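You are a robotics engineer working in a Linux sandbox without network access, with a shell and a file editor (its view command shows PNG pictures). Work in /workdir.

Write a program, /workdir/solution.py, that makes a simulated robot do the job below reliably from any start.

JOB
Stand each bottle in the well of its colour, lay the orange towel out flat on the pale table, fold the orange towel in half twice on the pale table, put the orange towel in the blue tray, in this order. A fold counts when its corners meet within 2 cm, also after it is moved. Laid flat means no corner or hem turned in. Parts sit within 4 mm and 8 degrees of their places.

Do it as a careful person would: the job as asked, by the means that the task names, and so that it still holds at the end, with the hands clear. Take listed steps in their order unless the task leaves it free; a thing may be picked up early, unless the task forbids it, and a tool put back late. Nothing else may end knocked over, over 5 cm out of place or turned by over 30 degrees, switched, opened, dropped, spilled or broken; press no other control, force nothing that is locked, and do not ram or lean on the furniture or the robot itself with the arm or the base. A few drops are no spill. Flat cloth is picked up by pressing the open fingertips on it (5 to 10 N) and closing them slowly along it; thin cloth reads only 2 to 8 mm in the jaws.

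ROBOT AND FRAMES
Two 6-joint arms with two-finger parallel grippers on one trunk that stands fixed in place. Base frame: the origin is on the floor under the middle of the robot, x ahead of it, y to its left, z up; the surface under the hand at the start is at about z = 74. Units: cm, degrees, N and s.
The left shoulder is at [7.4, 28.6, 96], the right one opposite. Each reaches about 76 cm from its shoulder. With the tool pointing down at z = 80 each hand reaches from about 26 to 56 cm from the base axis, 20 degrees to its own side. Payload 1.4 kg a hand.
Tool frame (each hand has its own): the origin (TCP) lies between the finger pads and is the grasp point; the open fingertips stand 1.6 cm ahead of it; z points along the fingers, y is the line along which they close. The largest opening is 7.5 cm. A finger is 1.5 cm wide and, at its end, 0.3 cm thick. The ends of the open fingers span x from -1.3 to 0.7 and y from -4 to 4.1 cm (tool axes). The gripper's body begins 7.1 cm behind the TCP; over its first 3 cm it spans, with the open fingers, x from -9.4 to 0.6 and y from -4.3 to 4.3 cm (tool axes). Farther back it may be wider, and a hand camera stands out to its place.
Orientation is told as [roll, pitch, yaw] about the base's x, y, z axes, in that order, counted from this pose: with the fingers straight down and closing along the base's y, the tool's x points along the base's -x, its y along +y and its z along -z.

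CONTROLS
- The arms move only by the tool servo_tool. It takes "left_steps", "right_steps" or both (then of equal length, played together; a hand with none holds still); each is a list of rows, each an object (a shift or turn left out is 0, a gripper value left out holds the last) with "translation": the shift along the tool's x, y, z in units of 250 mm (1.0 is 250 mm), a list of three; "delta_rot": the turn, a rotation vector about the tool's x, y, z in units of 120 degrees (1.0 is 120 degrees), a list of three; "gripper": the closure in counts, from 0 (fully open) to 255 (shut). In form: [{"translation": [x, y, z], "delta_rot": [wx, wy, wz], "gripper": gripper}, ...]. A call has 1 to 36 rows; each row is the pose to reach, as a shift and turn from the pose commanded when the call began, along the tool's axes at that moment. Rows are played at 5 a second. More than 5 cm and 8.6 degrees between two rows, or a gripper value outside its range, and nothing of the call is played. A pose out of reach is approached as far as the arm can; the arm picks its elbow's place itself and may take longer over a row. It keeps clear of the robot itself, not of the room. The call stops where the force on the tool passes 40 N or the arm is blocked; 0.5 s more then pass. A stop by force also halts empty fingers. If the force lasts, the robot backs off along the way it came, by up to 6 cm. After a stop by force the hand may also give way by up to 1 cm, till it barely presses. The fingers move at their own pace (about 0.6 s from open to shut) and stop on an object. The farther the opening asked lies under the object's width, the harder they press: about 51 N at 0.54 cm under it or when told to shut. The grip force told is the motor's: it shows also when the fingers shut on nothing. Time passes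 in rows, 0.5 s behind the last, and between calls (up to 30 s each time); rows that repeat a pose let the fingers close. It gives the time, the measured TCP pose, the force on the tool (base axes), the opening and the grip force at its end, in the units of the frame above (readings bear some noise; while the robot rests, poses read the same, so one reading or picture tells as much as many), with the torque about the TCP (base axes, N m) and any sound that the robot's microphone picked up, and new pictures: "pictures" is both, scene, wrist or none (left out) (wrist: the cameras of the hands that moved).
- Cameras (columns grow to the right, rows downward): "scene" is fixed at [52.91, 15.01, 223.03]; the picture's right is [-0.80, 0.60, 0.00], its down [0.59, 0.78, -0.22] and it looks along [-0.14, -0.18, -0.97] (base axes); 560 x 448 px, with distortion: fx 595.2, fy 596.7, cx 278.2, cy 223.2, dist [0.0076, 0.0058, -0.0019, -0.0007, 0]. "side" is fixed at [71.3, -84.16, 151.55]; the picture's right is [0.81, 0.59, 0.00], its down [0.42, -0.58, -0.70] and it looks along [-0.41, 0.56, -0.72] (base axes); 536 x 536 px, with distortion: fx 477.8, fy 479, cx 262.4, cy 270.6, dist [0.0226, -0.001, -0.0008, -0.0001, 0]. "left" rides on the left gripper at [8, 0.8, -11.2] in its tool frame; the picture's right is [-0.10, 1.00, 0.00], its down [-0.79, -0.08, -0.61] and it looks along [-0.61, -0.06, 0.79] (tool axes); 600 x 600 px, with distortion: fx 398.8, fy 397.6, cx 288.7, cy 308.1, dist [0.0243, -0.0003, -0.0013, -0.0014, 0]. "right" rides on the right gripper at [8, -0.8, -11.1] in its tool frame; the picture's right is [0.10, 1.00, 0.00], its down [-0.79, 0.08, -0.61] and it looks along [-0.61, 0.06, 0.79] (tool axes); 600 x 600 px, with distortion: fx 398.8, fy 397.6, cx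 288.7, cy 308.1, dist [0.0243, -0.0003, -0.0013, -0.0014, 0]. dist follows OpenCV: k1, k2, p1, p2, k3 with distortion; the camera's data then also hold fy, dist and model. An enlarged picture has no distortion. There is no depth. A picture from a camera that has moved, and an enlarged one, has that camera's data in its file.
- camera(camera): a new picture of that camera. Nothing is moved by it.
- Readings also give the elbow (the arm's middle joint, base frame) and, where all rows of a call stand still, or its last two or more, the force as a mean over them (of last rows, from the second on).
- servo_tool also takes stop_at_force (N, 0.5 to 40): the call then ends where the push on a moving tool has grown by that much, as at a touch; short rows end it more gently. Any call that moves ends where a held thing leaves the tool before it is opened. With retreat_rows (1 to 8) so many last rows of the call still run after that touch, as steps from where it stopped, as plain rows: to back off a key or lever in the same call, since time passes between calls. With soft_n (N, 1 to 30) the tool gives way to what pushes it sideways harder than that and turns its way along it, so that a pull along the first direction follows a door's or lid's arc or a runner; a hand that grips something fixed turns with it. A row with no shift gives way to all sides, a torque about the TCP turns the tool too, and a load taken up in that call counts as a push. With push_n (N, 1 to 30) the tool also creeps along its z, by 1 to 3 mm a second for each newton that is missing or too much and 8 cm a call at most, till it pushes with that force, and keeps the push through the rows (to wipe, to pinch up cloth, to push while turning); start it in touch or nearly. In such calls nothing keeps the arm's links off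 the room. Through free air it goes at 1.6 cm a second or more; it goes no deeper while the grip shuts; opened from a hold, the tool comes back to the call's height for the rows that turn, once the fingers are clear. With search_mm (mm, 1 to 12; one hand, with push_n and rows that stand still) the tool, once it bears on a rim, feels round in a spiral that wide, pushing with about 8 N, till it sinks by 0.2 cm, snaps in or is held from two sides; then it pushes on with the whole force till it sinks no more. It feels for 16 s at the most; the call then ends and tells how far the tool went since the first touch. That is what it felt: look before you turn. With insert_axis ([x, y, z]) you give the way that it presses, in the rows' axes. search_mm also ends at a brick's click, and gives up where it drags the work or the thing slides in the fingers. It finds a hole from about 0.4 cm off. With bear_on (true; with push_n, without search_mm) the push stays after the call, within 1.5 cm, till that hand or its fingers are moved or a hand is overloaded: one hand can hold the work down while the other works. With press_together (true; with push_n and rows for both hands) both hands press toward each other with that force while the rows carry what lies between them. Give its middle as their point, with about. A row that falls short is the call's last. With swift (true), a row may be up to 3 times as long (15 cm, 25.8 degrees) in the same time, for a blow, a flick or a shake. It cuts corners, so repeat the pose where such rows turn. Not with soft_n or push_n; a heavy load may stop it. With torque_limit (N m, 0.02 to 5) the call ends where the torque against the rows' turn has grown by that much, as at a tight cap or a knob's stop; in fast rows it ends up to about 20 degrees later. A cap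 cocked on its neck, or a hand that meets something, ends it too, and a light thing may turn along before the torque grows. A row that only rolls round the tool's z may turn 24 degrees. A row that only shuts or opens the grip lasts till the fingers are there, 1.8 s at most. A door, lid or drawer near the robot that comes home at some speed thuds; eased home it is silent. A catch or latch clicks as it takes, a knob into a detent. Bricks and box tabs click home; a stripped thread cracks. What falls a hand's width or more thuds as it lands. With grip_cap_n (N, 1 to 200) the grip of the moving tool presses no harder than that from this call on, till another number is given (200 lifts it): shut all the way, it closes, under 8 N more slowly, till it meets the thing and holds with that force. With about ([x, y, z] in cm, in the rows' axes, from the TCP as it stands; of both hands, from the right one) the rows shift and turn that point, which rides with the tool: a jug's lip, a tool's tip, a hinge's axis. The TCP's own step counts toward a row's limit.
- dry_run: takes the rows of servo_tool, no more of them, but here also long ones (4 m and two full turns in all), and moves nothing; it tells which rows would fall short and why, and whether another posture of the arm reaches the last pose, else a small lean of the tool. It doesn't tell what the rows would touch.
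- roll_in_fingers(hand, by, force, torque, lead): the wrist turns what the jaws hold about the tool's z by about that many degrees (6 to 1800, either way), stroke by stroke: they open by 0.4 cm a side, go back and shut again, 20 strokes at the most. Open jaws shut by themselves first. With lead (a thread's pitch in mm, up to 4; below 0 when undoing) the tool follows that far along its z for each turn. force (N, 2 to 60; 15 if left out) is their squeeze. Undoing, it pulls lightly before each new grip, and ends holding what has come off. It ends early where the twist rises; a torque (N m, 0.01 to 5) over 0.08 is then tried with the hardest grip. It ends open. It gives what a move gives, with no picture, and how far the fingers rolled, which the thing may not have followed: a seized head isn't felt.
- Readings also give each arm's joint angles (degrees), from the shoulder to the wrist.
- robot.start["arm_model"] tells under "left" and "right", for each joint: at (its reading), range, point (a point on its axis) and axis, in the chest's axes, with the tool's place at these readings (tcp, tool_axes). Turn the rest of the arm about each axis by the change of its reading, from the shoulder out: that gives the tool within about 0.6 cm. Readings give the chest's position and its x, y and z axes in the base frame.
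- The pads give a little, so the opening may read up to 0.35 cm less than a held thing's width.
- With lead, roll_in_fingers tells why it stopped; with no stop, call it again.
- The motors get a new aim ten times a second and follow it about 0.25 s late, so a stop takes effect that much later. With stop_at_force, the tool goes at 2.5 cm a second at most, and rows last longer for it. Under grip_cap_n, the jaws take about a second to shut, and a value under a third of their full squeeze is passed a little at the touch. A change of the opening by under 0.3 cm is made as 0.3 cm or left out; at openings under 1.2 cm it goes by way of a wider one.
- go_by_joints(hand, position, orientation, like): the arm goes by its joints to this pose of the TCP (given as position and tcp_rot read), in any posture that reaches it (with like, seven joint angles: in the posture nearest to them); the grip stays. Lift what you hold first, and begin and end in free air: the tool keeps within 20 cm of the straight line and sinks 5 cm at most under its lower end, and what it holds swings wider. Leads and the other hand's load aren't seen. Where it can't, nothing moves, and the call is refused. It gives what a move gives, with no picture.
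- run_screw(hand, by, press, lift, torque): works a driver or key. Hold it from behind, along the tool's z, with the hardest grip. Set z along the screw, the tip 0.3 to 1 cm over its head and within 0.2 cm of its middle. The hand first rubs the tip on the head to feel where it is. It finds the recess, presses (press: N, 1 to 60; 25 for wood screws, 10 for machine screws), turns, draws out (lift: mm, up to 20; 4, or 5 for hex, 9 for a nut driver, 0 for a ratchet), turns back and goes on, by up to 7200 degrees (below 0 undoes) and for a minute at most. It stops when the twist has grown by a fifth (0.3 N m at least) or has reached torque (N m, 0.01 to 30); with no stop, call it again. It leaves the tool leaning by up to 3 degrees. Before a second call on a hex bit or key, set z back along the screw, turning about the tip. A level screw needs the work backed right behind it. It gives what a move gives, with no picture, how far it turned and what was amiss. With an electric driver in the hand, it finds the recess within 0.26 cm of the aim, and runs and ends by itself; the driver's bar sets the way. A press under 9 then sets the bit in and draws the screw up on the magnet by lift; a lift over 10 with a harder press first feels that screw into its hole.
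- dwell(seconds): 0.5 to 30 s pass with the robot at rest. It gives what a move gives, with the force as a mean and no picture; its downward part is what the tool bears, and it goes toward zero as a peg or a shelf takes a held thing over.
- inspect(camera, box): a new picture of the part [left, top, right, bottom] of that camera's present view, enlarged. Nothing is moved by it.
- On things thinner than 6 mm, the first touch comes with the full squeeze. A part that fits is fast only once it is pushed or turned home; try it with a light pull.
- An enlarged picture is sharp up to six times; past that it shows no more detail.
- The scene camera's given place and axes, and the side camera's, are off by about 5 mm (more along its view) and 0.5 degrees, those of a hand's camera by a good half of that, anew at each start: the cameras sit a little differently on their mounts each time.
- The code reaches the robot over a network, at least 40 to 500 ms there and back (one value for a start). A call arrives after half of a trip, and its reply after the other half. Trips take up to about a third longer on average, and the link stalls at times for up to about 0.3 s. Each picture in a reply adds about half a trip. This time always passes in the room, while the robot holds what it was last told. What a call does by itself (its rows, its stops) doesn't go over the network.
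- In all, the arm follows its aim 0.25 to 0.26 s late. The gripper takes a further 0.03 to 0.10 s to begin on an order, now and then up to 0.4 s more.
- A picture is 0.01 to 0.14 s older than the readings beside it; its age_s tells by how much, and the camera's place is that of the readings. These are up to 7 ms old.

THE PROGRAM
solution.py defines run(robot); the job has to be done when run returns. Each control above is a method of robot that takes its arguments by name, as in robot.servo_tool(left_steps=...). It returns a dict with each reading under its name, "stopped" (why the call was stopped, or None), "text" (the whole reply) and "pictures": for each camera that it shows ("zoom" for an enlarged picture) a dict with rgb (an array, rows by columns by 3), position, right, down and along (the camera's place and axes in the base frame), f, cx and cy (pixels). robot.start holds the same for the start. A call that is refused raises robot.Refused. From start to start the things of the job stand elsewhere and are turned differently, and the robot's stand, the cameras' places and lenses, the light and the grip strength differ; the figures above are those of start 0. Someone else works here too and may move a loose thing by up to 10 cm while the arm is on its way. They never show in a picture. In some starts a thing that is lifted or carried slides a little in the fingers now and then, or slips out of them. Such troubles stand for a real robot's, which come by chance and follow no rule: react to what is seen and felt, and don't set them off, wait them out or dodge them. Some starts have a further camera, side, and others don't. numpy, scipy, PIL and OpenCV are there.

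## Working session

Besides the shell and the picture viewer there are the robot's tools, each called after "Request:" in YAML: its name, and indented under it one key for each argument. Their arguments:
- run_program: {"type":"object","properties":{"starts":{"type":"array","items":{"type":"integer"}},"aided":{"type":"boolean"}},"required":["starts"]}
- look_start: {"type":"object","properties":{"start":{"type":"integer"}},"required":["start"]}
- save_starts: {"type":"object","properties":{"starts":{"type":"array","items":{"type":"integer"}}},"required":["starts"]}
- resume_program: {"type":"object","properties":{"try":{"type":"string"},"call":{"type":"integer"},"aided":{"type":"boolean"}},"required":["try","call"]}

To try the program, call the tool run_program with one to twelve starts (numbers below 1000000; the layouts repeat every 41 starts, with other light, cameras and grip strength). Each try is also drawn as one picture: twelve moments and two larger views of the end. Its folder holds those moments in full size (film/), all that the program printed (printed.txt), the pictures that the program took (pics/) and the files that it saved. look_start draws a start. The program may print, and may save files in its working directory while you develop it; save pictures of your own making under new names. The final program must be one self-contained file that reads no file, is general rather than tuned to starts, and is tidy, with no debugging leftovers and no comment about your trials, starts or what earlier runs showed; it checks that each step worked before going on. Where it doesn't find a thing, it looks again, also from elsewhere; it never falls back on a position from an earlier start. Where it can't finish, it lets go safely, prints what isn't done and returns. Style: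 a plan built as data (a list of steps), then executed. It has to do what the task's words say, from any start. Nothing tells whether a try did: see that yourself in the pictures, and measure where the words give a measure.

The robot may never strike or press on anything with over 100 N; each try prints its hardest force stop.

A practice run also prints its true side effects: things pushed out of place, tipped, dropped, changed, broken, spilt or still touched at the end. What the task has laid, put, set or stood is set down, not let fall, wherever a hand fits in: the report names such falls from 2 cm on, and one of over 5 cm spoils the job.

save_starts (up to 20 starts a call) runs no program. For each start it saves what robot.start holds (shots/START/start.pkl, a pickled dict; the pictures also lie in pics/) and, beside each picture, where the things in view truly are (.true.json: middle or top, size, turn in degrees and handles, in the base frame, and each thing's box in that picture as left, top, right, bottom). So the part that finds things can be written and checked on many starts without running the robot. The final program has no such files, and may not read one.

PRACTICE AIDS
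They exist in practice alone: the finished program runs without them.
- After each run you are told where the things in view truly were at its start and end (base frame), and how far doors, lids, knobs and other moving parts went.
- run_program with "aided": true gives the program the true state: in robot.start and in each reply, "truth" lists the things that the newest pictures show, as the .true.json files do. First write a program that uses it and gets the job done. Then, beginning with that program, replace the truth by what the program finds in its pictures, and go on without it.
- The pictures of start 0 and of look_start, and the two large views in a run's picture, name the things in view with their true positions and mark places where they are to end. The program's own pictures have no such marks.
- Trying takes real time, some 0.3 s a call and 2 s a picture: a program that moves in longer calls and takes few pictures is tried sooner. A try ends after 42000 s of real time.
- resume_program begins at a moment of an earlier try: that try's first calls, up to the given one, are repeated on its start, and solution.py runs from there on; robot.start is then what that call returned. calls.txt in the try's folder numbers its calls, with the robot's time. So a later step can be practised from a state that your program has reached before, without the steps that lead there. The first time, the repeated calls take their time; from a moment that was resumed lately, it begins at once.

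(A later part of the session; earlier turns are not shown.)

```bash
cd /workdir; sed -n 1,516p src/p1_base.py | grep -v '^\s*$' | head -470
```

```text
"""Stand five bottles in their wells, then flatten, fold and put away a towel.
All lengths are in cm and all angles in degrees, in the robot's base frame.
The arms are first calibrated against the scene camera, using the grain of the table.
run() then builds the plan as a list of steps and carries it out, checking each step.
"""
import contextlib
import itertools
from collections import Counter, namedtuple
from functools import partial
import cv2
import numpy as np
from scipy.ndimage import gaussian_filter1d, minimum_filter1d
from scipy.optimize import least_squares, linear_sum_assignment
from scipy.spatial.transform import Rotation
TABLE_Z = 74.0
UP = np.array([0.0, 0.0, 1.0])
HANDS = {"left": 1, "right": -1}
FINGERS_DOWN = np.diag([-1.0, 1.0, -1.0])
FULL_OPENING = 7.5
FINGERTIP = np.array([-0.1, 0.0, 1.6])
WRIST = np.array([-4.4, 0.0, -16.63])
UPPER_ARM, FOREARM, FOREARM_BEND, WRIST_LINK = 26.4, 25.224, 13.76, 7.4
JOINT_RANGE = np.array([[-140, 140], [-88, 118], [20, 175], [-88, 88], [-88, 88], [-118, 118]])
# The wrist follows only while it is bent by no more than this beyond the elbow.
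WRIST_OVER_ELBOW = 39.0
TRAVEL_Z = 88.0
Pose = namedtuple("Pose", "p R")
class Trouble(Exception):
    """An attempt did not go as planned."""
# ---------------------------------------------------------------- geometry
def turn(axes, degrees):
    return Rotation.from_euler(axes, degrees, degrees=True).as_matrix()
def turn_by(vector):
    turns = Rotation.from_rotvec(np.reshape(vector, (-1, 3)), degrees=True)
    return turns.as_matrix().reshape(*np.shape(vector), 3)
def turn_vector(matrix):
    return Rotation.from_matrix(matrix).as_rotvec(degrees=True)
def norm(v):
    return np.linalg.norm(v, axis=-1)
def unit(v):
    return np.asarray(v, float) / np.maximum(norm(v), 1e-9)[..., None]
def heading(degrees):
    a = np.radians(degrees)
    return np.stack([np.cos(a), np.sin(a), 0 * a], -1)
def bearing(v):
    return np.degrees(np.arctan2(v[..., 1], v[..., 0]))
def wrapped(degrees):
    return (degrees + 180) % 360 - 180
def at_height(p, z):
    p = np.asarray(p, float)
    return np.stack([p[..., 0], p[..., 1], 0 * p[..., 0] + z], -1)
def attitude(yaw, lean=0.0, side=0.0):
    """Axes of a tool turned by yaw, whose fingers lean toward yaw and to the left of that."""
    yaw, lean, side = np.broadcast_arrays(yaw, lean, side)
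    return (turn_by(yaw[..., None] * UP) @ turn_by(np.stack([side, -lean, 0 * yaw], -1))
            @ FINGERS_DOWN)
def yaw_of(R):
    M = R @ FINGERS_DOWN
    return np.degrees(np.arctan2(M[..., 1, 0] - M[..., 0, 1], M[..., 0, 0] + M[..., 1, 1]))
def combinations(*values):
    return np.array(list(itertools.product(*values)), float).T
def tip_pose(tip, R):
    return Pose(np.asarray(tip, float) - R @ FINGERTIP, R)
def frame(origin, facing):
    return Pose(np.asarray(origin, float), turn("z", facing))
def shifted(pose, by):
    return Pose(pose.p + by, pose.R)
def placed(pose, points):
    return pose.p + np.asarray(points, float) @ pose.R.T
def chosen(poses, index):
    return Pose(poses.p[index], poses.R[index])
def stacked(poses):
    return Pose(*map(np.array, zip(*poses)))
def local(pose, points):
    return (points - pose.p) @ pose.R
def circle(radius, z=0.0, count=24):
    return radius * heading(np.arange(count) * 360 / count) + z * UP
def rectangle(length, width):
    return np.array([[1, 1, 0], [-1, 1, 0], [-1, -1, 0], [1, -1, 0]]) * [length / 2, width / 2, 0]
# ---------------------------------------------------------------- arm model
def shoulder(hand):
    return np.array([6.0, 30.0 * HANDS[hand], 96.0])
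def skeleton(hand, q):
    """The elbow, the forearm's end, the wrist's motor and the tool's pose at joint angles q."""
    pitch = q[..., 1] + q[..., 2] + q[..., 3] - 180
    out = heading(q[..., 0])
    def link(length, degrees):
        a = np.radians(degrees)[..., None]
        return length * (np.sin(a) * out + np.cos(a) * UP)
    elbow = shoulder(hand) + 2 * out + link(UPPER_ARM, q[..., 1])
    end = elbow + link(FOREARM, q[..., 1] + q[..., 2] - FOREARM_BEND)
    wrist = end - link(WRIST_LINK, pitch)
    R = (turn_by(q[..., :1] * UP) @ turn_by(np.multiply.outer(pitch, [0, 1, 0]))
         @ turn_by(q[..., 4:5] * [1, 0, 0]) @ turn_by(q[..., 5:] * UP) @ FINGERS_DOWN)
    return elbow, end, wrist + link(6.3, pitch + 90), Pose(wrist - R @ WRIST, R)
def forward(hand, q):
    return skeleton(hand, np.asarray(q, float))[3]
def inverse(hand, pose):
    """Joint angles for a pose; one that is too far away gives a straight elbow."""
    w = pose.p + pose.R @ WRIST - shoulder(hand)
    swing = bearing(w)
    M = turn_by(-swing[..., None] * UP) @ pose.R @ FINGERS_DOWN
    pitch = np.arctan2(M[..., 0, 2], M[..., 2, 2])
    tilt = -np.arcsin(np.clip(M[..., 1, 2], -1, 1))
    roll = np.arctan2(M[..., 1, 0], M[..., 1, 1])
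    r = norm(w[..., :2]) + WRIST_LINK * np.sin(pitch) - 2
    z = w[..., 2] + WRIST_LINK * np.cos(pitch)
    cosine = (r * r + z * z - UPPER_ARM ** 2 - FOREARM ** 2) / (2 * UPPER_ARM * FOREARM)
    bend = np.arccos(np.clip(cosine, -1, 1))
    lift = np.arctan2(r, z) - np.arctan2(FOREARM * np.sin(bend), UPPER_ARM + FOREARM * np.cos(bend))
    bend = bend + np.radians(FOREARM_BEND)
    return np.degrees(np.stack(
        [np.radians(swing), lift, bend, np.pi + pitch - lift - bend, tilt, roll], -1))
def joint_slack(q):
    """Degrees left before the first joint comes to its end; below 0 is out of reach."""
    return np.minimum(np.minimum(q - JOINT_RANGE[:, 0], JOINT_RANGE[:, 1] - q).min(-1),
                      WRIST_OVER_ELBOW + q[..., 2] - q[..., 3])
def joint_errors(q, errors):
    """True minus read joint angles: six zero offsets, and the sag of four joints."""
    lift, fore, pitch, tilt = np.radians(
        [q[..., 1], q[..., 1] + q[..., 2] - FOREARM_BEND, q[..., 1:4].sum(-1) - 180, q[..., 4]])
    lever = np.sin(fore) - 0.35 * np.sin(pitch)
    load = np.stack([0 * lift, (np.sin(lift) + lever) / 2, lever, -np.sin(pitch),
                     -np.sin(tilt) * np.cos(pitch), 0 * lift], -1)
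    return errors[:6] + load * np.r_[0, errors[6:10], 0]
# Six joint offsets, four sags, and the shift and turn of the hand camera on its mount.
USUAL_ERRORS = np.r_[np.zeros(6), 0, 0.45, 0.55, 0.13, np.zeros(6)]
ERROR_SPREAD = np.r_[1.2, 0.7, 0.9, 2, 2, 2, [0.25] * 4, [0.22] * 3, [0.25] * 3]
class Arm:
    """One arm: converts between true poses and those that its motors read and are told."""
    def __init__(self, hand, reading):
        self.hand = hand
        self.errors = USUAL_ERRORS
        self.take(reading)
        self.told = self.read
        view = View.of(reading["pictures"][hand])
        self.mount = Pose(local(self.read, view.pose.p), self.read.R.T @ view.pose.R)
        self.camera = View(view.rgb, view.K, self.mount)
    def take(self, reading):
        self.read = Pose(np.array(reading[self.hand + "_position"], float),
                         turn("xyz", reading[self.hand + "_tcp_rot"]) @ FINGERS_DOWN)
        self.opening = reading[self.hand + "_grip_width"]
        self.force = np.array(reading[self.hand + "_force"], float)
    def truly(self, pose, errors=None):
        q = inverse(self.hand, pose)
        return forward(self.hand, q + joint_errors(q, self.errors if errors is None else errors))
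    def joints_for(self, pose):
        q = inverse(self.hand, pose)
        return q - joint_errors(q, self.errors)
    def slack(self, pose):
        return joint_slack(self.joints_for(pose))
    def command(self, pose):
        """The pose to tell the motors so that the tool truly comes to this one, or nearest."""
        q = self.joints_for(pose)
        bend = max(0, JOINT_RANGE[2, 0] - q[2], (q[3] - q[2] - WRIST_OVER_ELBOW) / 1.5)
        q[1:4] += [-bend / 2, bend, -bend / 2]
        return forward(self.hand, np.clip(q, *(JOINT_RANGE + [0.3, -0.3]).T))
    def camera_pose(self, read, errors):
        tool = self.truly(read, errors)
        return Pose(tool.p + tool.R @ (self.mount.p + errors[10:13]),
                    tool.R @ turn_by(errors[13:16]) @ self.mount.R)
    @property
    def pose(self):
        return self.truly(self.read)
    @property
    def aim(self):
        return self.truly(self.told)
    @property
    def tip(self):
        return placed(self.pose, FINGERTIP)
    def between(self, a, b, fractions):
        """Poses on the way from a to b: straight where the joints allow it."""
        t = np.asarray(fractions)[:, None]
        line = a.p + t * (b.p - a.p)
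        straight = Pose(line, a.R @ turn_by(t * turn_vector(a.R.T @ b.R)))
        qa, qb = inverse(self.hand, a), inverse(self.hand, b)
        swung = forward(self.hand, qa + t * (qb - qa))
        least = min(0.2, joint_slack(qa), joint_slack(qb)) - 0.1
        for way in (straight, Pose(line, swung.R)):
            if joint_slack(inverse(self.hand, way)).min() >= least:
                return way
        return swung
# ---------------------------------------------------------------- pictures
class Grid:
    """A level raster: its rows run along x and its columns along y."""
    def __init__(self, low, high, step):
        self.low, self.step = np.array(low[:2], float), step
        self.shape = tuple(np.ceil((np.array(high[:2]) - self.low) / step).astype(int))
    @classmethod
    def around(cls, centre, radius, step):
        return cls(np.asarray(centre) - radius, np.asarray(centre) + radius, step)
    def point(self, cells, z=TABLE_Z):
        return at_height(self.low + self.step * np.asarray(cells, float), z)
    def points(self, z=TABLE_Z):
        return self.point(np.moveaxis(np.indices(self.shape), 0, -1), z)
    def corners(self, z=TABLE_Z):
        return self.point(np.array([[0, 0], [0, 1], [1, 1], [1, 0]]) * self.shape, z)
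    def pixel(self, points):
        return ((np.asarray(points)[..., :2] - self.low) / self.step)[..., ::-1]
class View:
    """A picture freed of distortion, with the pose of its camera."""
    def __init__(self, rgb, K, pose):
        self.rgb, self.K, self.pose = rgb, K, pose
        self.balance = np.ones(3)
    @classmethod
    def of(cls, picture):
        K = np.array([[picture["f"], 0, picture["cx"]],
                      [0, picture.get("fy", picture["f"]), picture["cy"]], [0, 0, 1]], float)
        rgb = np.ascontiguousarray(picture["rgb"], np.uint8)
        if picture.get("dist") is not None:
            rgb = cv2.undistort(rgb, K, np.array(picture["dist"], float))
        axes = np.array([picture[k] for k in ("right", "down", "along")], float).T
        return cls(rgb, K, Pose(np.array(picture["position"], float), axes))
    def pixel(self, points):
        seen = local(self.pose, np.asarray(points, float)) @ self.K.T
        return seen[..., :2] / np.maximum(seen[..., 2:], 1e-3)
    def ray(self, pixels):
        return at_height(pixels, 1) @ np.linalg.inv(self.K).T @ self.pose.R.T
    def point(self, pixels, z):
        ray = self.ray(pixels)
        return self.pose.p + ray * (z - self.pose.p[2]) / np.minimum(ray[..., 2:], -1e-3)
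    def table_points(self):
        return self.point(np.indices(self.rgb.shape[1::-1]).T, TABLE_Z)
    def shows(self, points, border=0):
        px = self.pixel(points)
        return np.all((px >= border) & (px < np.array(self.rgb.shape[1::-1]) - 1 - border), -1)
    def from_above(self, image, grid, z=TABLE_Z):
        """The image, as it falls on a grid at height z."""
        H = self.K @ self.pose.R.T @ np.c_[[0, grid.step, 0], [grid.step, 0, 0],
                                           grid.point([0, 0], z) - self.pose.p]
        flat = cv2.warpPerspective(image, H, grid.shape[::-1],
                                   flags=cv2.INTER_LINEAR | cv2.WARP_INVERSE_MAP)
        rows, columns = np.ogrid[:grid.shape[0], :grid.shape[1]]
        flat[H[2, 0] * columns + H[2, 1] * rows + H[2, 2] < 1] = 0
        return flat
def sample(image, pixels):
    pixels = np.asarray(pixels, np.float32)
    flat = pixels.reshape(-1, pixels.shape[-2] if pixels.ndim > 1 else 1, 2)
    values = cv2.remap(np.asarray(image, np.float32), flat, None, cv2.INTER_LINEAR)
    return values.reshape(pixels.shape[:-1] + image.shape[2:])
def blurred(image, sigma):
    return cv2.GaussianBlur(np.asarray(image, np.float32), (0, 0), sigma)
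def morph(mask, operation, radius):
    disc = cv2.getStructuringElement(cv2.MORPH_ELLIPSE, (2 * radius + 1,) * 2)
    return cv2.morphologyEx(mask.astype(np.uint8), operation, disc) > 0
def hull_mask(shape, pixels):
    mask = np.zeros(shape[:2], np.uint8)
    corners = np.round(np.clip(pixels, -9000, 9000)).astype(np.int32).reshape(-1, 2)
    return cv2.fillConvexPoly(mask, cv2.convexHull(corners), 1) > 0
def patches(mask, least=1):
    """The connected parts of a mask with at least so many pixels, the largest first."""
    count, labels, stats, _ = cv2.connectedComponentsWithStats(mask.astype(np.uint8))
    areas = stats[:, cv2.CC_STAT_AREA]
    return [labels == k for k in 1 + np.argsort(-areas[1:count])[:12] if areas[k] >= least]
# ---------------------------------------------------------------- the robot
OUT_OF_REACH = "out of reach"
class Rig:
    """The robot's controls in terms of true poses and calibrated views."""
    def __init__(self, robot):
        self.robot = robot
        self.arms = {hand: Arm(hand, robot.start) for hand in HANDS}
        self.scene = View.of(robot.start["pictures"]["scene"])
        self.balance = {camera: np.ones(3) for camera in ("scene", *HANDS)}
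    def call(self, control, **arguments):
        try:
            reply = getattr(self.robot, control)(**arguments)
        except self.robot.Refused as refusal:
            raise Trouble(f"{control} was refused: {refusal}") from None
        for arm in self.arms.values():
            if arm.hand + "_position" in reply:
                arm.take(reply)
        return reply
    def look(self, points):
        """An enlarged scene picture that takes in these points."""
        px = self.scene.pixel(points)
        size = np.array(self.scene.rgb.shape[1::-1])
        span = size * np.clip((np.ptp(px, axis=0) / size).max(), 1 / 6, 1)
        corner = np.clip((px.min(0) + px.max(0) - span) / 2, 0, size - span)
        if span[0] > 0.9 * size[0]:
            picture = self.call("camera", camera="scene")["pictures"]["scene"]
        else:
            box = [int(v) for v in (*corner, *(corner + span))]
            picture = self.call("inspect", camera="scene", box=box)["pictures"]["zoom"]
        view = View.of(picture)
        view.pose, view.balance = self.scene.pose, self.balance["scene"]
        dbg_view(self, view, "scene")  #dbg
        return view
    def look_around(self, centre, radius):
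        return self.look(centre + circle(radius))
    def hand_view(self, hand):
        view = View.of(self.call("camera", camera=hand)["pictures"][hand])
        arm = self.arms[hand]
        view.pose, view.balance = arm.camera_pose(arm.read, arm.errors), self.balance[hand]
        dbg_view(self, view, hand)  #dbg
        return view
    def commands(self, ways, speed):
        """For each hand, the poses to tell it row by row so that it passes its waypoints."""
        rows = {hand: [] for hand in ways}
        now = {hand: self.arms[hand].told for hand in ways}
        def told(hand, goal, count):
            arm = self.arms[hand]
            return arm.between(now[hand], arm.command(goal), np.linspace(0, 1, count + 1))
        def excess(leg):
            angles = norm(turn_vector(leg.R[:-1].transpose(0, 2, 1) @ leg.R[1:]))
            return max(norm(np.diff(leg.p, axis=0)).max() / min(speed / 5, 4.8), angles.max() / 8.3)
        for goals in zip(*ways.values()):
            count = 12
            for attempt in range(6):
                legs = [told(hand, goal, count) for hand, goal in zip(ways, goals)]
                worst = max(map(excess, legs))
                if attempt and worst <= 1:
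                    break
                count = max(1, int(np.ceil(count * worst)))
            for hand, leg in zip(ways, legs):
                rows[hand] += [Pose(p, R) for p, R in zip(leg.p[1:], leg.R[1:])]
                now[hand] = rows[hand][-1]
        return rows
    def steps(self, hand, poses, openings=None):
        origin = self.arms[hand].told
        steps = [{"translation": (local(origin, pose.p) / 25).tolist(),
                  "delta_rot": (turn_vector(origin.R.T @ pose.R) / 120).tolist()} for pose in poses]
        for step, opening in zip(steps, [] if openings is None else openings):
            step["gripper"] = int(round(255 * np.clip(1 - opening / FULL_OPENING, 0, 1)))
        return steps
    def move(self, ways, speed=23.0, opening=None, rest=0, loaded=False, **options):
        """Lead hands through their waypoints together; gives the reason if that was cut short.
        opening is one width for all rows, or a list of widths for the first rows.
        loaded tells that the hands press or pull, and so may rest away from their aim.
        """
        rows = self.commands(ways, speed)
        count = max(len(next(iter(rows.values()))), np.size(opening)) + rest
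        rows = {hand: poses + poses[-1:] * (count - len(poses)) for hand, poses in rows.items()}
        if opening is not None:
            opening = np.pad(np.atleast_1d(opening), (0, count), "edge")
        for first in range(0, count, 36):
            part = slice(first, first + 36)
            widths = None if opening is None else opening[part]
            steps = {hand + "_steps": self.steps(hand, rows[hand][part], widths) for hand in rows}
            reply = self.call("servo_tool", **steps, **options)
            stopped = OUT_OF_REACH if OUT_OF_REACH in reply["text"] else reply["stopped"]
            for hand in rows:
                arm, goal = self.arms[hand], rows[hand][part][-1]
                if norm(arm.read.p - goal.p) > 1.5 and not (stopped or loaded or options):
                    self.call("dwell", seconds=0.8)
                dbg_move(self, hand, goal, reply, options)  #dbg
                missed = (norm(arm.read.p - goal.p) > 0.45
                          or norm(turn_vector(goal.R.T @ arm.read.R)) > 1.5)
                unturned = norm(turn_vector(goal.R.T @ arm.told.R)) < 1
                if stopped or "push_n" in options or missed and not loaded:
                    arm.told = Pose(arm.read.p, goal.R if options and unturned else arm.read.R)
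                else:
                    arm.told = goal
            if stopped:
                return stopped
        return None
    def travel(self, ways, **options):
        """A move that has to run to its end."""
        stopped = self.move(ways, **options)
        if stopped:
            raise Trouble(stopped)
    def go(self, hand, *poses, **options):
        self.travel({hand: poses}, **options)
    def settle(self, hand, goal, tolerance):
        """Make up for what friction and sag leave between a hand and its goal, short of a touch."""
        arm = self.arms[hand]
        for _ in range(4):
            miss, twist = goal.p - arm.pose.p, turn_vector(goal.R @ arm.pose.R.T)
            there = norm(miss * [1, 1, 0.5]) < tolerance and norm(twist) < 12 * tolerance
            if there or miss[2] < -0.25 and arm.force[2] > 5:
                break
            self.go(hand, Pose(arm.aim.p + 0.8 * miss, turn_by(0.6 * twist) @ arm.aim.R))
    def set_jaws(self, hands, opening, **options):
        return self.move({hand: [self.arms[hand].aim] for hand in hands}, opening=opening,
                         **options)
    def allows(self, hand, poses):
        """Whether the robot's own check finds these poses in reach, one after the other."""
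        arm = self.arms[hand]
        steps = self.steps(hand, [arm.command(pose) for pose in poses])
        try:
            text = self.call("dry_run", **{hand + "_steps": steps})["text"]
        except Trouble:
            return False
        dbg("dry run", poses[-1].p, text)  #dbg
        return "fall short" not in text
```

```bash
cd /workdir
python3 dev/f12.py 072_start11 072_start6 072_start10; sed -n 255,275p runs/072_start11/calls.txt | cut -c1-200; grep -n "class Room" -A45 src/p4_see.py; grep -n "def raise_hands" -A22 src/p2_reach.py; grep -n "def descend" -A16 src/p*.py
```

```text
072_start10  {'bite': 2.0, 'high': 12, 'aside': -0.5, 'pinch1': (3.6, 5.8, 3.0)}
    [387 764s]  fold the  L [ 0.0  1.6  2.4] R [ 1.3  2.2  0.7] wid 29.2 28.6 sides [ 29.6  20.9  30.8  22.4] rag 1.62  | layers [0.55 0.32] [[ 3.19 -2.33  0.26] [3.02 4.01 0.28]] | far edge [56.58 -9.49 74.  ] [-12.85   0.33   0.  ] 0.14
    [396 789s]  turn the  L [ 0.1  1.6  2.3] R [ 1.5  2.0  0.7] wid 29.5 29.1 sides [ 20.4  30.5  22.1  30.1] rag 1.71 
    [415 825s]  fold the  [ 0.3  1.9  1.0] [ 1.6  1.2  1.2] [-0.5  0.8  2.7]  12 1.9 34 2.1 23 1.5 14 0.9 |2.0 1.4 sides [ 21.6  14.7  23.1  13.9] rag 1.15  | layers [0.78 0.7] [[ 4.52 -2.99  0.66] [4.27 3.03 0.84]] | far edge [55.99 -7.53 74.  ] [0.09 0.22 0.  ] 3.46
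    [431 858s]  put the t [-0.1  3.7  0.5] [ 1.4  3.0  0.8] [-0.9  1.4  2.6]  12 3.7 34 2.8 23 1.7 14 1.7 |3.3 2.4 sides [ 14.1  20.4  15.9  22.5] rag 1.44 
072_start11  {'bite': 2.0, 'high': 12, 'aside': -0.5, 'pinch1': (4.6, 6.7, 3.0)}
    [240 444s]  fold the  L [ 0.1  1.8  1.7] R [ 1.6  2.3  1.4] wid 29.2 28.8 sides [ 29.8  20.6  30.9  21.9] rag 1.8  | layers [0.41 0.41] [[ 4.04 -2.35 -0.05] [4.29 4.22 0.41]] | far edge [ 56.7  -13.93  74.  ] [-12.71   0.59   0.  ] -0.43
    [249 467s]  turn the  L [ 0.2  1.7  1.7] R [ 1.7  2.0  1.4] wid 29.1 28.9 sides [ 20.1  30.8  22.6  29.6] rag 1.78 
    [268 499s]  fold the  [ 0.3  1.8  0.4] [ 0.1  2.4  0.9] [-1.4  1.6  1.8]  12 1.8 34 1.7 23 0.6 14 2.1 |2.4 1.7 sides [ 22.1  15.4  21.9  13.6] rag 1.05  | layers [0.75 0.67] [[ 4.02 -3.28  0.53] [2.86 4.27 1.62]] | far edge [ 54.75 -13.07  74.  ] [-1.29 -0.89  0.  ] -2.84
    [286 535s]  put the t [-0.7  3.7  0.1] [-0.4  4.2  0.6] [-1.3  2.9  1.5]  12 3.7 34 1.6 23 0.6 14 3.2 |4.2 0.9 sides [ 14.6  20.9  16.2  21.9] rag 0.91 
072_start6  {'bite': 2.0, 'high': 12, 'aside': -0.5, 'pinch1': (3.6, 5.8, 3.0)}
    [240 406s]  fold the  L [-0.2  1.6  1.4] R [ 1.3  2.5  1.0] wid 29.5 28.6 sides [ 30.0  21.4  31.1  21.6] rag 1.35  | layers [0.36 0.4] [[ 3.15 -2.11  0.53] [3.53 3.73 0.8 ]] | far edge [57.76 -6.95 74.  ] [-12.48   0.47   0.  ] 0.17
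    [249 429s]  turn the  L [-0.2  1.7  1.3] R [ 1.3  2.3  0.8] wid 29.5 28.9 sides [ 20.6  30.8  22.6  29.6] rag 1.45 
    [268 461s]  fold the  [-0.1  2.1  0.3] [-0.1  0.1  1.4] [-1.7  0.1  2.2]  12 2.1 34 1.6 23 2.0 14 1.7 |0.1 2.5 sides [ 22.6  15.8  22.4  13.9] rag 0.48  | layers [0.72 0.58] [[ 4.16 -2.66  0.8 ] [4.19 3.54 1.25]] | far edge [56.12 -7.27 74.  ] [-0.23  0.13  0.  ] 1.53
    [284 491s]  put the t [-1.2  3.6  0.0] [-0.1  0.3  1.3] [-0.9  0.1  2.3]  12 3.8 34 0.8 23 3.5 14 0.9 |0.3 3.5 sides [ 13.3  20.9  17.6  21.4] rag 1.16 
    [294 508s]  make room [-1.2  3.6  0.0] [-0.1  0.3  1.3] [-0.8  0.2  2.3]  12 3.8 34 0.7 23 3.5 14 0.9 |0.3 3.4 sides [ 13.3  21.3  18.1  21.7] rag 1.24 
255 478.9 s servo_tool
256 481.6 s servo_tool
257 482.8 s servo_tool
258 484.1 s servo_tool
259 485.5 s servo_tool
260 485.7 s inspect
261 489.1 s servo_tool
262 490.4 s servo_tool
263 492.0 s servo_tool
264 493.7 s servo_tool
265 494.9 s servo_tool
266 499.2 s servo_tool
267 499.3 s camera
268 499.8 s inspect
269 504.2 s servo_tool
270 505.5 s servo_tool
271 505.6 s camera
272 506.9 s servo_tool
273 507.7 s servo_tool
274 508.5 s servo_tool
275 512.1 s servo_tool
253:class Room:
254-    """Where the rigid things were last seen."""
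255-
256-    def __init__(self):
257-        self.wall = self.board = self.tray = self.holder = self.held = self.towel = None
258-        self.tray_shift, self.misses, self.laid, self.packet_facing = 0.0, 0, None, 0.0
259-        self.bottles, self.tries, self.calibrated, self.lead = {}, Counter(), False, "right"
260-        self.cloth = np.zeros((0, 3))
261-
262-    def off_towel(self, points):
263-        return np.min(norm(points[:, None] - self.cloth), axis=1, initial=99)
264-
265-    def ground(self, point):
266-        on_board = np.all(abs(local(self.board, point))[..., :2] < BOARD_SIZE[:2] / 2 + 0.7, -1)
267-        return np.where(on_board, BOARD_Z, TABLE_Z)
268-
269-    def over_well(self, colour, height, facing=0):
270-        pose, wells = self.holder
271-        return Pose(placed(pose, wells[colour] + height * UP), pose.R @ turn("z", facing))
272-
273-    def seated(self, colour):
274-        bottle = self.bottles.get(colour)
275-        return bool(bottle and norm(bottle.p - self.over_well(colour, -WELL_DEPTH).p) < 0.7)
276-
277-    def obstacles(self, but=()):
278-        berth = 1.2 * all(map(self.seated, COLOURS))
279-        boxes = {colour: Box(Pose(placed(bottle, 4 * UP), bottle.R), 2.8 * UP, BOTTLE_RADIUS, berth)
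280-                 for colour, bottle in self.bottles.items()}
281-        if self.wall:
282-            boxes["wall"] = slab(shifted(self.wall, [0, 5, -10]), np.array([200, 10, 200]))
283-        if self.holder:
284-            boxes["holder"] = slab(shifted(self.holder.pose, -HOLDER_SIZE[2] * UP), HOLDER_SIZE)
285-        if self.board:
286-            boxes["board"] = slab(self.board, BOARD_SIZE)
287-        if self.tray:
288-            boxes["tray"] = slab(self.tray, TRAY_SIZE, 0.5, 0.8)
289-        return [box for name, box in boxes.items() if name not in but]
290-
291-
138:def raise_hands(rig, obstacles, hands=tuple(HANDS)):
139-    """Draw low hands up to the height at which they pass over everything."""
140-    ways = {}
141-    for hand in hands:
142-        arm = rig.arms[hand]
143-        rise = TRAVEL_Z - placed(arm.aim, FINGERTIP)[2]
144-        if rise > 1:
145-            shift = at_height(combinations((-6, -3, 0, 3, 6), (-6, -3, 0, 3, 6)).T, rise)
146-            turns = np.tile(arm.aim.R, (len(shift), 1, 1))
147-            cost = norm(shift[:, :2]) + sum(np.minimum(awkwardness(
148-                rig, hand, Pose(arm.aim.p + share * shift, turns), obstacles, arm.opening), 30)
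149-                for share in (0.3, 0.6, 1))
150-            ways[hand] = [shifted(arm.aim, shift[cost.argmin()])]
151-    if ways and rig.move(ways):
152-        for hand, way in ways.items():
153-            rig.move({hand: way})
154-
155-
156-# Joint angles that hold an arm over the robot's own plate, or folded back behind it.
157-RESTING = {
158-    "left": [(-60, -3, 103, 70, 0, 0), (-85, -3, 103, 70, 0, 0), (-6, -55, 135, -60, 0, 0)],
159-    "right": [(-50, -3, 103, 70, 0, 0), (-90, -3, 103, 70, 0, 0), (-115, -3, 103, 70, 0, 0)],
160-}
src/p2_reach.py:130:def descend(rig, hand, goal, tolerance):
src/p2_reach.py-131-    """Ease a hand straight down to its goal."""
src/p2_reach.py-132-    above = rig.arms[hand].pose.p[2] - goal.p[2]
src/p2_reach.py-133-    if above > 2:
src/p2_reach.py-134-        rig.go(hand, *(shifted(goal, z * UP) for z in (0.6 * above, 1.2, 0)))
src/p2_reach.py-135-    rig.settle(hand, goal, tolerance)
src/p2_reach.py-136-
src/p2_reach.py-137-
src/p2_reach.py-138-def raise_hands(rig, obstacles, hands=tuple(HANDS)):
src/p2_reach.py-139-    """Draw low hands up to the height at which they pass over everything."""
src/p2_reach.py-140-    ways = {}
src/p2_reach.py-141-    for hand in hands:
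src/p2_reach.py-142-        arm = rig.arms[hand]
src/p2_reach.py-143-        rise = TRAVEL_Z - placed(arm.aim, FINGERTIP)[2]
src/p2_reach.py-144-        if rise > 1:
src/p2_reach.py-145-            shift = at_height(combinations((-6, -3, 0, 3, 6), (-6, -3, 0, 3, 6)).T, rise)
src/p2_reach.py-146-            turns = np.tile(arm.aim.R, (len(shift), 1, 1))
```

```bash
cd /workdir; cat src/p2_reach.py; cat dev/build.py dev/ed.py dev/s2.py
```

```text
# ---------------------------------------------------------------- reaching past things

# berth is the further room that a hand's bulk leaves, as its shape is known less well than the fingers'.
Box = namedtuple("Box", "pose half rounding berth", defaults=[0.0])


def ball(centre, radius):
    return Box(Pose(centre, np.eye(3)), np.zeros(3), radius)


def box_distance(box, points):
    over = np.abs(local(box.pose, points)) - box.half
    return norm(np.maximum(over, 0)) + np.minimum(over.max(-1), 0) - box.rounding


# The plate that bears the arms, the mast between them, and the unseen corner behind the left one.
OWN_BODY = [Box(frame([0, 0, 82.5], 0), np.array([16.7, 60, 3.7]), 0),
            Box(frame([-6, 0, 125], 0), np.array([4, 3, 40]), 2),
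            Box(frame([-20, 46, 120], 0), np.array([20, 6, 30]), 0)]
ARM_RADIUS = 4.6
# Distance from the fingertip, and the finger's breadth and thickness there.
FINGER_SHAPE = [(0.15, 1.5, 0.3), (1, 1.9, 0.45), (2, 2.4, 0.7), (3, 3.5, 1), (4, 4.8, 1.4),
                (5.5, 7, 2.2)]
# Balls (x, y, z, radius) for the gripper's body, its motor, the wrist and the camera.
HAND_BULK = ([(x, y, -7.4, 1.5) for x in (-0.8, -4.4, -8) for y in (-3.1, 0, 3.1)]
             + [(-4.4, 0, -11.5, 3.3), (*WRIST, 3.5), (4, 0, -11.5, 1.5), (8.9, 0, -12.3, 2.3)])
# A few large balls for the room that the hands leave each other.
HAND_ROOM = [(0, 0, -1, 3.5), (-4.8, 0, -7.5, 8.3), (*WRIST, 4), (8.9, 0, -12.3, 4.2)]


def hand_balls(opening=None):
    """Balls that stand for a hand; without an opening, for shut fingers and only coarsely."""
    if opening is None:
        return [(0, 0, 0.6, 1), (-1, 0, -3, 2.2)] + HAND_BULK
    return [(0.7 - thick / 2 - share * (broad - thick), side * (opening + thick) / 2,
             FINGERTIP[2] - back, thick / 2) for back, broad, thick in FINGER_SHAPE
            for share in (0, 0.5, 1) for side in (-1, 1)] + HAND_BULK


def arm_balls(hand, poses, balls):
    """Centres and radii of a hand's balls in these poses, and of seven more for the forearm."""
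    balls = np.array(balls, float)
    elbow, end, motor, _ = skeleton(hand, inverse(hand, poses))
    centres = poses.p[..., None, :] + balls[:, :3] @ np.swapaxes(poses.R, -1, -2)
    return (np.concatenate([centres, motor[..., None, :], np.linspace(end, elbow, 6, axis=-2)], -2),
            np.r_[balls[:, 3], [3.8] * 7])


def clearance(hand, poses, obstacles, opening=None, other=None):
    """For each pose, the least gap to the table, the obstacles, the robot and the other hand."""
    centres, radii = arm_balls(hand, poses, hand_balls(opening))
    bulk = np.arange(len(radii), 0, -1) <= 7 + len(HAND_BULK)
    gaps = [box_distance(box, centres) - radii - box.berth * bulk for box in OWN_BODY + obstacles]
    gaps.append((centres[..., 2] - TABLE_Z - radii)[..., bulk])
    near = centres[..., :-7, :] - shoulder(hand)
    for link in (centres[..., -1:, :] - shoulder(hand), -10 * UP):
        share = np.clip((near * link).sum(-1) / (link * link).sum(-1), 0, 1)
        gaps.append(norm(near - share[..., None] * link) - ARM_RADIUS - radii[:-7])
    if other is not None:
        centres, radii = arm_balls(hand, poses, HAND_ROOM)
        others, sizes = arm_balls(opposite(hand), other, HAND_ROOM)
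        gaps.append((norm(centres[..., None, :] - others) - sizes).min(-1) - radii)
    return np.min([gap.min(-1) for gap in gaps], axis=0)


def opposite(hand):
    return "right" if hand == "left" else "left"


def tightness(gap):
    return np.where(gap > 0.15, 5 * np.clip(1 - gap / 2.5, 0, 1) ** 2, np.inf)


def awkwardness(rig, hand, poses, obstacles, opening=None, other=None):
    """A cost for each pose that rises near obstacles and the joints' ends, to infinity."""
    slack = rig.arms[hand].slack(poses)
    cost = np.where(slack > 1.5, 4 * np.clip(1 - slack / 14, 0, 1) ** 2, np.inf)
    fit = np.isfinite(cost)
    if fit.any():
        cost[fit] += tightness(clearance(hand, chosen(poses, fit), obstacles, opening, other))
    return cost


def swing(hand, a, b, count):
    """Waypoints from pose a to pose b, with all joints turning evenly."""
    return [forward(hand, q)
            for q in np.linspace(inverse(hand, a), inverse(hand, b), count + 1)[1:]]


def route(rig, hand, goal, obstacles):
    """Six waypoints that take a raised hand to a raised goal, clear of the obstacles."""
    arm = rig.arms[hand]
    straight = arm.between(arm.aim, goal, np.arange(1, 7) / 6)
    ends = inverse(hand, stacked([arm.aim, goal]))
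    ways = [swing(hand, arm.aim, goal, 6), [chosen(straight, k) for k in range(6)]]
    for facing in (-20 * HANDS[hand], ends[:, 0].mean()):
        ahead = forward(hand, [facing, 12, 96, 62, 0, ends[:, 5].mean()])
        ways.append(swing(hand, arm.aim, ahead, 3) + swing(hand, ahead, goal, 3))

    def risk(way):
        poses = stacked([pose for a, b in zip([arm.aim] + way, way) for pose in swing(hand, a, b, 2)])
        room = np.minimum(clearance(hand, poses, obstacles, arm.opening),
                          3 + poses.p[:, 2] - min(arm.aim.p[2], goal.p[2], TRAVEL_Z + 3))
        return round(np.sum(np.maximum(1.5 - room, 0) ** 3))

    return min(ways, key=risk)


def approach(rig, goals, obstacles, **options):
    """Take raised hands to raised goals: together, or else one after the other, or else back again."""
    def ways(hands):
        return {hand: route(rig, hand, goals[hand], obstacles) for hand in hands}

    def astray(hand):
        return norm(rig.arms[hand].pose.p - goals[hand].p) > 2

    starts = {hand: rig.arms[hand].aim for hand in goals}
    stopped = rig.move(ways(goals), **options)
    if stopped == OUT_OF_REACH:
        for hand in (*goals, *goals):
            stopped = rig.move(ways([hand]), **options)
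    for hand in filter(astray, goals):
        stopped = stopped or rig.move({hand: [goals[hand]]}, **options)
    if stopped or any(map(astray, goals)):
        for hand, start in starts.items():
            rig.move({hand: route(rig, hand, start, obstacles)})
        raise Trouble(stopped or "the arms are in each other's way")


def descend(rig, hand, goal, tolerance):
    """Ease a hand straight down to its goal."""
    above = rig.arms[hand].pose.p[2] - goal.p[2]
    if above > 2:
        rig.go(hand, *(shifted(goal, z * UP) for z in (0.6 * above, 1.2, 0)))
    rig.settle(hand, goal, tolerance)


def raise_hands(rig, obstacles, hands=tuple(HANDS)):
    """Draw low hands up to the height at which they pass over everything."""
    ways = {}
    for hand in hands:
        arm = rig.arms[hand]
        rise = TRAVEL_Z - placed(arm.aim, FINGERTIP)[2]
        if rise > 1:
            shift = at_height(combinations((-6, -3, 0, 3, 6), (-6, -3, 0, 3, 6)).T, rise)
            turns = np.tile(arm.aim.R, (len(shift), 1, 1))
            cost = norm(shift[:, :2]) + sum(np.minimum(awkwardness(
                rig, hand, Pose(arm.aim.p + share * shift, turns), obstacles, arm.opening), 30)
                for share in (0.3, 0.6, 1))
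            ways[hand] = [shifted(arm.aim, shift[cost.argmin()])]
    if ways and rig.move(ways):
        for hand, way in ways.items():
            rig.move({hand: way})


# Joint angles that hold an arm over the robot's own plate, or folded back behind it.
RESTING = {
    "left": [(-60, -3, 103, 70, 0, 0), (-85, -3, 103, 70, 0, 0), (-6, -55, 135, -60, 0, 0)],
    "right": [(-50, -3, 103, 70, 0, 0), (-90, -3, 103, 70, 0, 0), (-115, -3, 103, 70, 0, 0)],
}


def make_way(rig, hand, obstacles):
    """Rest a raised hand on its own side, unless it is there already."""
    if HANDS[hand] * rig.arms[hand].pose.p[1] < 25:
        rest = max(RESTING[hand], key=lambda q: -abs(q[0] - 40 * HANDS[hand]))
        approach(rig, {hand: forward(hand, rest)}, obstacles)


def hidden_by(hand, pose, eye, points):
    """Which points an arm in this pose hides from the eye."""
    centres, radii = arm_balls(hand, pose, hand_balls())
    centres = np.vstack([centres, np.linspace(centres[-1], shoulder(hand), 6)]) - eye
    widths = np.arcsin(np.minimum((np.r_[radii, [ARM_RADIUS] * 6] + 1.5) / norm(centres), 1))
    return (unit(points - eye) @ unit(centres).T > np.cos(widths)).any(-1)


def behind_arms(rig, points):
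    return np.any([hidden_by(hand, arm.pose, rig.scene.pose.p, points)
                   for hand, arm in rig.arms.items()], axis=0)


def clear_view(rig, points, obstacles, hands=tuple(HANDS)):
    """Rest those arms that hide any of these points from the scene camera; they must be raised."""
    ways = {}
    for hand in hands:
        now = inverse(hand, rig.arms[hand].aim)
        best = min([now] + RESTING[hand], key=lambda q: 1e-4 * np.abs(now - q).max()
                   + hidden_by(hand, forward(hand, q), rig.scene.pose.p, points).mean())
        if best is not now:
            ways[hand] = route(rig, hand, forward(hand, best), obstacles)
    if ways:
        rig.travel(ways)


import sys,glob,re
src=''.join(open(f).read() for f in sorted(glob.glob('/workdir/src/p[0-9]*.py')))
if sys.argv[1:]==['final']:
    src=''.join(l for l in src.splitlines(True) if not l.rstrip().endswith('#dbg')).rstrip()+'\n'
else:
    open('/workdir/dev/sol.py','w').write(src+'\nimport sys\ndef dbg(*a):\n    if VERBOSE: print(*a)\nVERBOSE=False\ndef dbg_img(*a): pass\ndef dbg_view(*a): pass\ndef dbg_move(*a): pass\nPICS=False\n_true_towel=tuple\ndbg_lowest=dbg_cap=dbg_hold=dbg_side=dbg_towel=dbg_move\ndef truth(n): return None\ndef save_cal(r): pass\nnp.set_printoptions(precision=2,suppress=True,linewidth=200)\n')
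    src+=open('/workdir/src/dbg.py').read()
    for t in sys.argv[1:]: src+=open(f'/workdir/src/{t}.py').read()
compile(src,'solution.py','exec')
open('/workdir/solution.py','w').write(src);print(len(src.splitlines()),'lines')
import re
def sub(f,a,b):
    p='/workdir/src/'+f+'.py';s=open(p).read();assert s.count(a)==1,(f,a,s.count(a));open(p,'w').write(s.replace(a,b))
def fn(f,name,new):
    p='/workdir/src/'+f+'.py';s=open(p).read();m=re.search(r'^def %s\(.*?\n\n\n'%name,s,re.S|re.M);assert m,name
    open(p,'w').write(s[:m.start()]+(new.strip('\n')+'\n\n\n' if new else '')+s[m.end():])
#!/usr/bin/env python3
# s2.py cols size run:first:last ... [-- names]
import sys;sys.path.insert(0,'/workdir/dev')
from s import *
a=sys.argv[3:];names=a[a.index('--')+1:] if '--' in a else [];a=a[:a.index('--')] if '--' in a else a
I=[(r.split('start')[1]+':%d%s'%(n,k[0]),im) for r,f,l in (x.split(':') for x in a) for n,im,k in items(r,int(f),int(l),names)]
montage([i[1] for i in I],int(sys.argv[1]),'/workdir/viz/a.jpg',[i[0] for i in I],int(sys.argv[2]));print(len(I))
```

```bash
cd /workdir; cat > /tmp/e.py <<'EOF'
import sys;sys.path.insert(0,'/workdir/dev')
from ed import *
fn('p8_towel','take_spine','')
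fn('p8_towel','put_in_tray','''
def put_in_tray(rig, room):
    """Lift the folded towel by all its hems, and lay it along the tray toward the robot."""
    hand, obstacles, corners = "right", room.obstacles(), fit_sheet(room.towel).corners
    hems = max((edge_between(corners[k - 1], corners[k]) for k in range(4)),
               key=lambda edge: edge.R[:, 0] @ heading(room.packet_facing))
    depth, aside = TUNE["depth"], TUNE["aside"]
    pinch = Pinch(placed(hems, [depth, aside, 3.3 * LAYER]), bearing(hems.R[:, 0]) + TUNE["splay"], TUNE["opening"], TUNE["tilt"])
    later = Pose(placed(room.tray, [-11, 0, 3]), room.tray.R)
    cost, poses = plan_pinches(rig, {hand: pinch}, obstacles, 2, {hand: joined(later, inverted(hems))})
    dbg("hems", cost, yaw_of(poses[hand].R), poses[hand].R[:, 2])  #dbg
    if np.isinf(cost):
        raise Trouble("the folded towel is out of reach")
    hover(rig, poses, obstacles, pinch.opening)
    confirm_towel(rig, room, hand, hems.p + 3 * UP)
    pinched = pinch_cloth(rig, {hand: pinch}, poses)[hand]
    dbg("layers", rig.arms[hand].opening, local(hems, pinched))  #dbg
    dbg_hold(rig, True)  #dbg

    def along(line, *places):
        return [({hand: Pose(placed(line, [ahead, aside, height]), line.R @ hems.R.T @ poses[hand].R)}, 15)
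                for ahead, height in places]

    carry(rig, along(hems, (depth + 2, 11), (depth + 6, 18), (depth + 10, 25)), obstacles, speed=10)
    dbg_hold(rig, True)  #dbg
    for _ in range(3):
        tray, obstacles = room.tray, room.obstacles(but=["tray"]) + tray_walls(room.tray)
        carry(rig, along(tray, (TUNE["first"], 25)), obstacles, speed=12)
        survey_tray(rig, room)
        if norm(room.tray.p - tray.p) < 2:
            break
    dbg_side(rig, 18)  #dbg
    first, last = TUNE["first"], depth - 11
    carry(rig, along(room.tray, (first, 18.5), (first - 3, 15.5)), obstacles, speed=5)
    dbg_side(rig, 18)  #dbg
    carry(rig, along(room.tray, (last + 4, 10), (last + 1, 5.5), (last, 2.8)), obstacles, speed=6)
    dbg_hold(rig, True)  #dbg
    let_go(rig, {hand: -room.tray.R @ heading(TUNE["splay"])}, obstacles, TUNE["dabs"])
    survey_towel(rig, room, 4 * LAYER)
''')
sub('p8_towel','TUNE = dict(bite=2.0, high=12, aside=-0.5)','TUNE = dict(depth=5.6, aside=-3.0, splay=0, opening=7.4, tilt=15, first=9, dabs=())')
sub('p8_towel','room.packet_facing = 0.0','room.packet_facing = 90.0')
EOF
python3 /tmp/e.py
cat > src/tp.py <<'EOF'
PICS=True
def run(robot):
    rig=resumed_rig(robot);room=Room();survey_bench(rig,room);room.packet_facing=90;survey_towel(rig,room,2.4)
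    try: put_in_tray(rig,room)
    except Trouble as e: print('trouble',e);dbg_hold(rig,True)
    dbg_side(rig,18)
EOF
python3 dev/mkres.py 072_start11; python3 dev/build.py res tp; grep -n "def joined" -A6 src/p*.py; grep -n "def inverted" -A4 src/p*.py; grep -n "def find_tray" -A40 src/p4_see.py; grep "TOWEL\|TRUE" runs/072_start11/log.txt | tail -4; grep -i "tray" runs/072_start11/printed.txt | head
```

```text
2626 lines
src/p5_bottles.py:12:def joined(a, b):
src/p5_bottles.py-13-    """Pose b, given in the frame of pose a, in the base frame."""
src/p5_bottles.py-14-    return Pose(a.p + (a.R @ b.p[..., None])[..., 0], a.R @ b.R)
src/p5_bottles.py-15-
src/p5_bottles.py-16-
src/p5_bottles.py-17-def inverted(pose):
src/p5_bottles.py-18-    return Pose(-pose.p @ pose.R, pose.R.T)
src/p5_bottles.py:17:def inverted(pose):
src/p5_bottles.py-18-    return Pose(-pose.p @ pose.R, pose.R.T)
src/p5_bottles.py-19-
src/p5_bottles.py-20-
src/p5_bottles.py-21-def grip_at(height, R):
229:def find_tray(view, hidden):
230-    region = hull_mask(view.rgb.shape, view.pixel(TABLE.corners()))
231-    scale = view.K[0, 0] / (view.pose.p[2] - TABLE_Z)
232-    parts = patches(morph(coloured(view, "pale blue") & region, cv2.MORPH_OPEN, 2), 12 * scale ** 2)
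233-    if not parts or parts[0].sum() < 80 * scale ** 2:
234-        raise Trouble("the blue tray is not in sight")
235-    # An arm or the towel may cut the tray's picture in pieces.
236-    middles = [np.argwhere(part).mean(0) / scale for part in parts]
237-    mask = np.any([part for part, at in zip(parts, middles) if norm(at - middles[0]) < 32], axis=0)
238-    trace = view.point(np.argwhere(mask)[:, ::-1], TABLE_Z + TRAY_SIZE[2])
239-    middle, _, yaw = cv2.minAreaRect(trace[:, :2].astype(np.float32))
240-    misfit, pose = min((fit_outline(view, mask, TRAY, frame(at_height(middle, TABLE_Z), facing),
241-                                    np.array([20, 20, 0, 0, 0, 60]), hidden | coloured(view, "orange"))
242-                        for facing in (0, yaw, yaw + 90)), key=lambda fit: fit[0])
243-    dbg("tray", misfit, pose.p, bearing(pose.R[:, 0]))  #dbg
244-    if misfit > 0.8:
245-        raise Trouble("the blue tray cannot be made out")
246-    return frame(pose.p, (bearing(pose.R[:, 0]) + 90) % 180 - 90)
247-
248-
249-def slab(pose, size, rounding=0.0, berth=0.0):
250-    return Box(shifted(pose, size[2] / 2 * UP), size / 2 - rounding, rounding, berth)
251-
252-
253-class Room:
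254-    """Where the rigid things were last seen."""
255-
256-    def __init__(self):
257-        self.wall = self.board = self.tray = self.holder = self.held = self.towel = None
258-        self.tray_shift, self.misses, self.laid, self.packet_facing = 0.0, 0, None, 0.0
259-        self.bottles, self.tries, self.calibrated, self.lead = {}, Counter(), False, "right"
260-        self.cloth = np.zeros((0, 3))
261-
262-    def off_towel(self, points):
263-        return np.min(norm(points[:, None] - self.cloth), axis=1, initial=99)
264-
265-    def ground(self, point):
266-        on_board = np.all(abs(local(self.board, point))[..., :2] < BOARD_SIZE[:2] / 2 + 0.7, -1)
267-        return np.where(on_board, BOARD_Z, TABLE_Z)
268-
269-    def over_well(self, colour, height, facing=0):
[268 499s] TOWEL area 352.65 at [ 48.36 -12.7 ] -3.9 sides [22.14 15.43 21.85 13.61] ragged 1.05 flaws [2.9, 0.0, 3.8, 2.3]
[268 499s]       TRUE [ 54.8 -23.4  76.2  53.1 -24.7  74.4  54.9 -25.1  74.8  55.5 -25.   75.3] top 77.3 open 0.27 gaps03,12,01,23 [1.75 1.84 2.14 0.61]
[286 535s] TOWEL area 352.82 at [ 50.17 -50.31] -3.47 sides [14.55 20.85 16.19 21.92] ragged 0.91 flaws [0.3, 5.8, 0.6, 0.8]
[286 535s]       TRUE [ 60.5 -44.7  76.3  61.6 -47.7  74.8  61.1 -44.   74.9  61.5 -43.5  75.4] top 77.9 open 0.28 gaps03,12,01,23 [1.56 3.73 3.2  0.64]
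```

Request:
resume_program:
  try: "072_start11"
  call: 268
  aided: true

```text
start 11: the program ran to its end; ended at 543 s after 35 calls; force stops 2, the hardest at 40 N; side effects: none; picture: runs/073_start11/film.png
truly, at the start (base frame, cm): white bottle holder middle [42.6, 19.4, 76.3], turned -87.0 degrees; green treatment bottle middle [28.9, 15.6, 78.9], turned -141.0 degrees; blue treatment bottle middle [31.6, 30.8, 78.9], turned 25.0 degrees; yellow treatment bottle middle [32.7, 8.4, 78.9], turned -87.0 degrees; purple treatment bottle middle [36.7, 17.8, 78.9], turned 15.0 degrees; red treatment bottle middle [30.2, 23.9, 78.9], turned 21.0 degrees; orange towel middle [38.7, -17.5, 76.5], its own corners [[47.2, -16.7, 74.3], [39.1, -7.1, 74.3], [38.0, -8.1, 76.3], [30.3, -28.1, 74.3]], 23% lying open; pale table top [55.0, -29.2, 74.0], turned 90.0 degrees; towel tray top [48.2, -51.1, 74.4], turned -78.0 degrees; small project board middle [37.6, 19.1, 74.4], turned -87.0 degrees
truly, at the end (base frame, cm): white bottle holder middle [42.6, 19.4, 76.3], turned -87.0 degrees; green treatment bottle middle [42.0, 28.8, 79.4], turned -109.0 degrees; blue treatment bottle middle [42.2, 24.0, 79.4], turned 18.0 degrees; yellow treatment bottle middle [42.5, 19.2, 79.4], turned -38.0 degrees; purple treatment bottle middle [42.7, 14.4, 79.4], turned 78.0 degrees; red treatment bottle middle [43.2, 9.9, 79.4], turned -5.0 degrees; orange towel middle [49.5, -51.2, 76.0], its own corners [[40.9, -59.2, 76.6], [41.3, -57.8, 74.7], [39.5, -59.4, 74.7], [39.7, -59.8, 75.2]], 25% lying open; pale table top [55.0, -29.2, 74.0], turned 90.0 degrees; towel tray top [48.2, -51.1, 74.4], turned -78.0 degrees; small project board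 middle [37.6, 19.1, 74.4], turned -87.0 degrees
```

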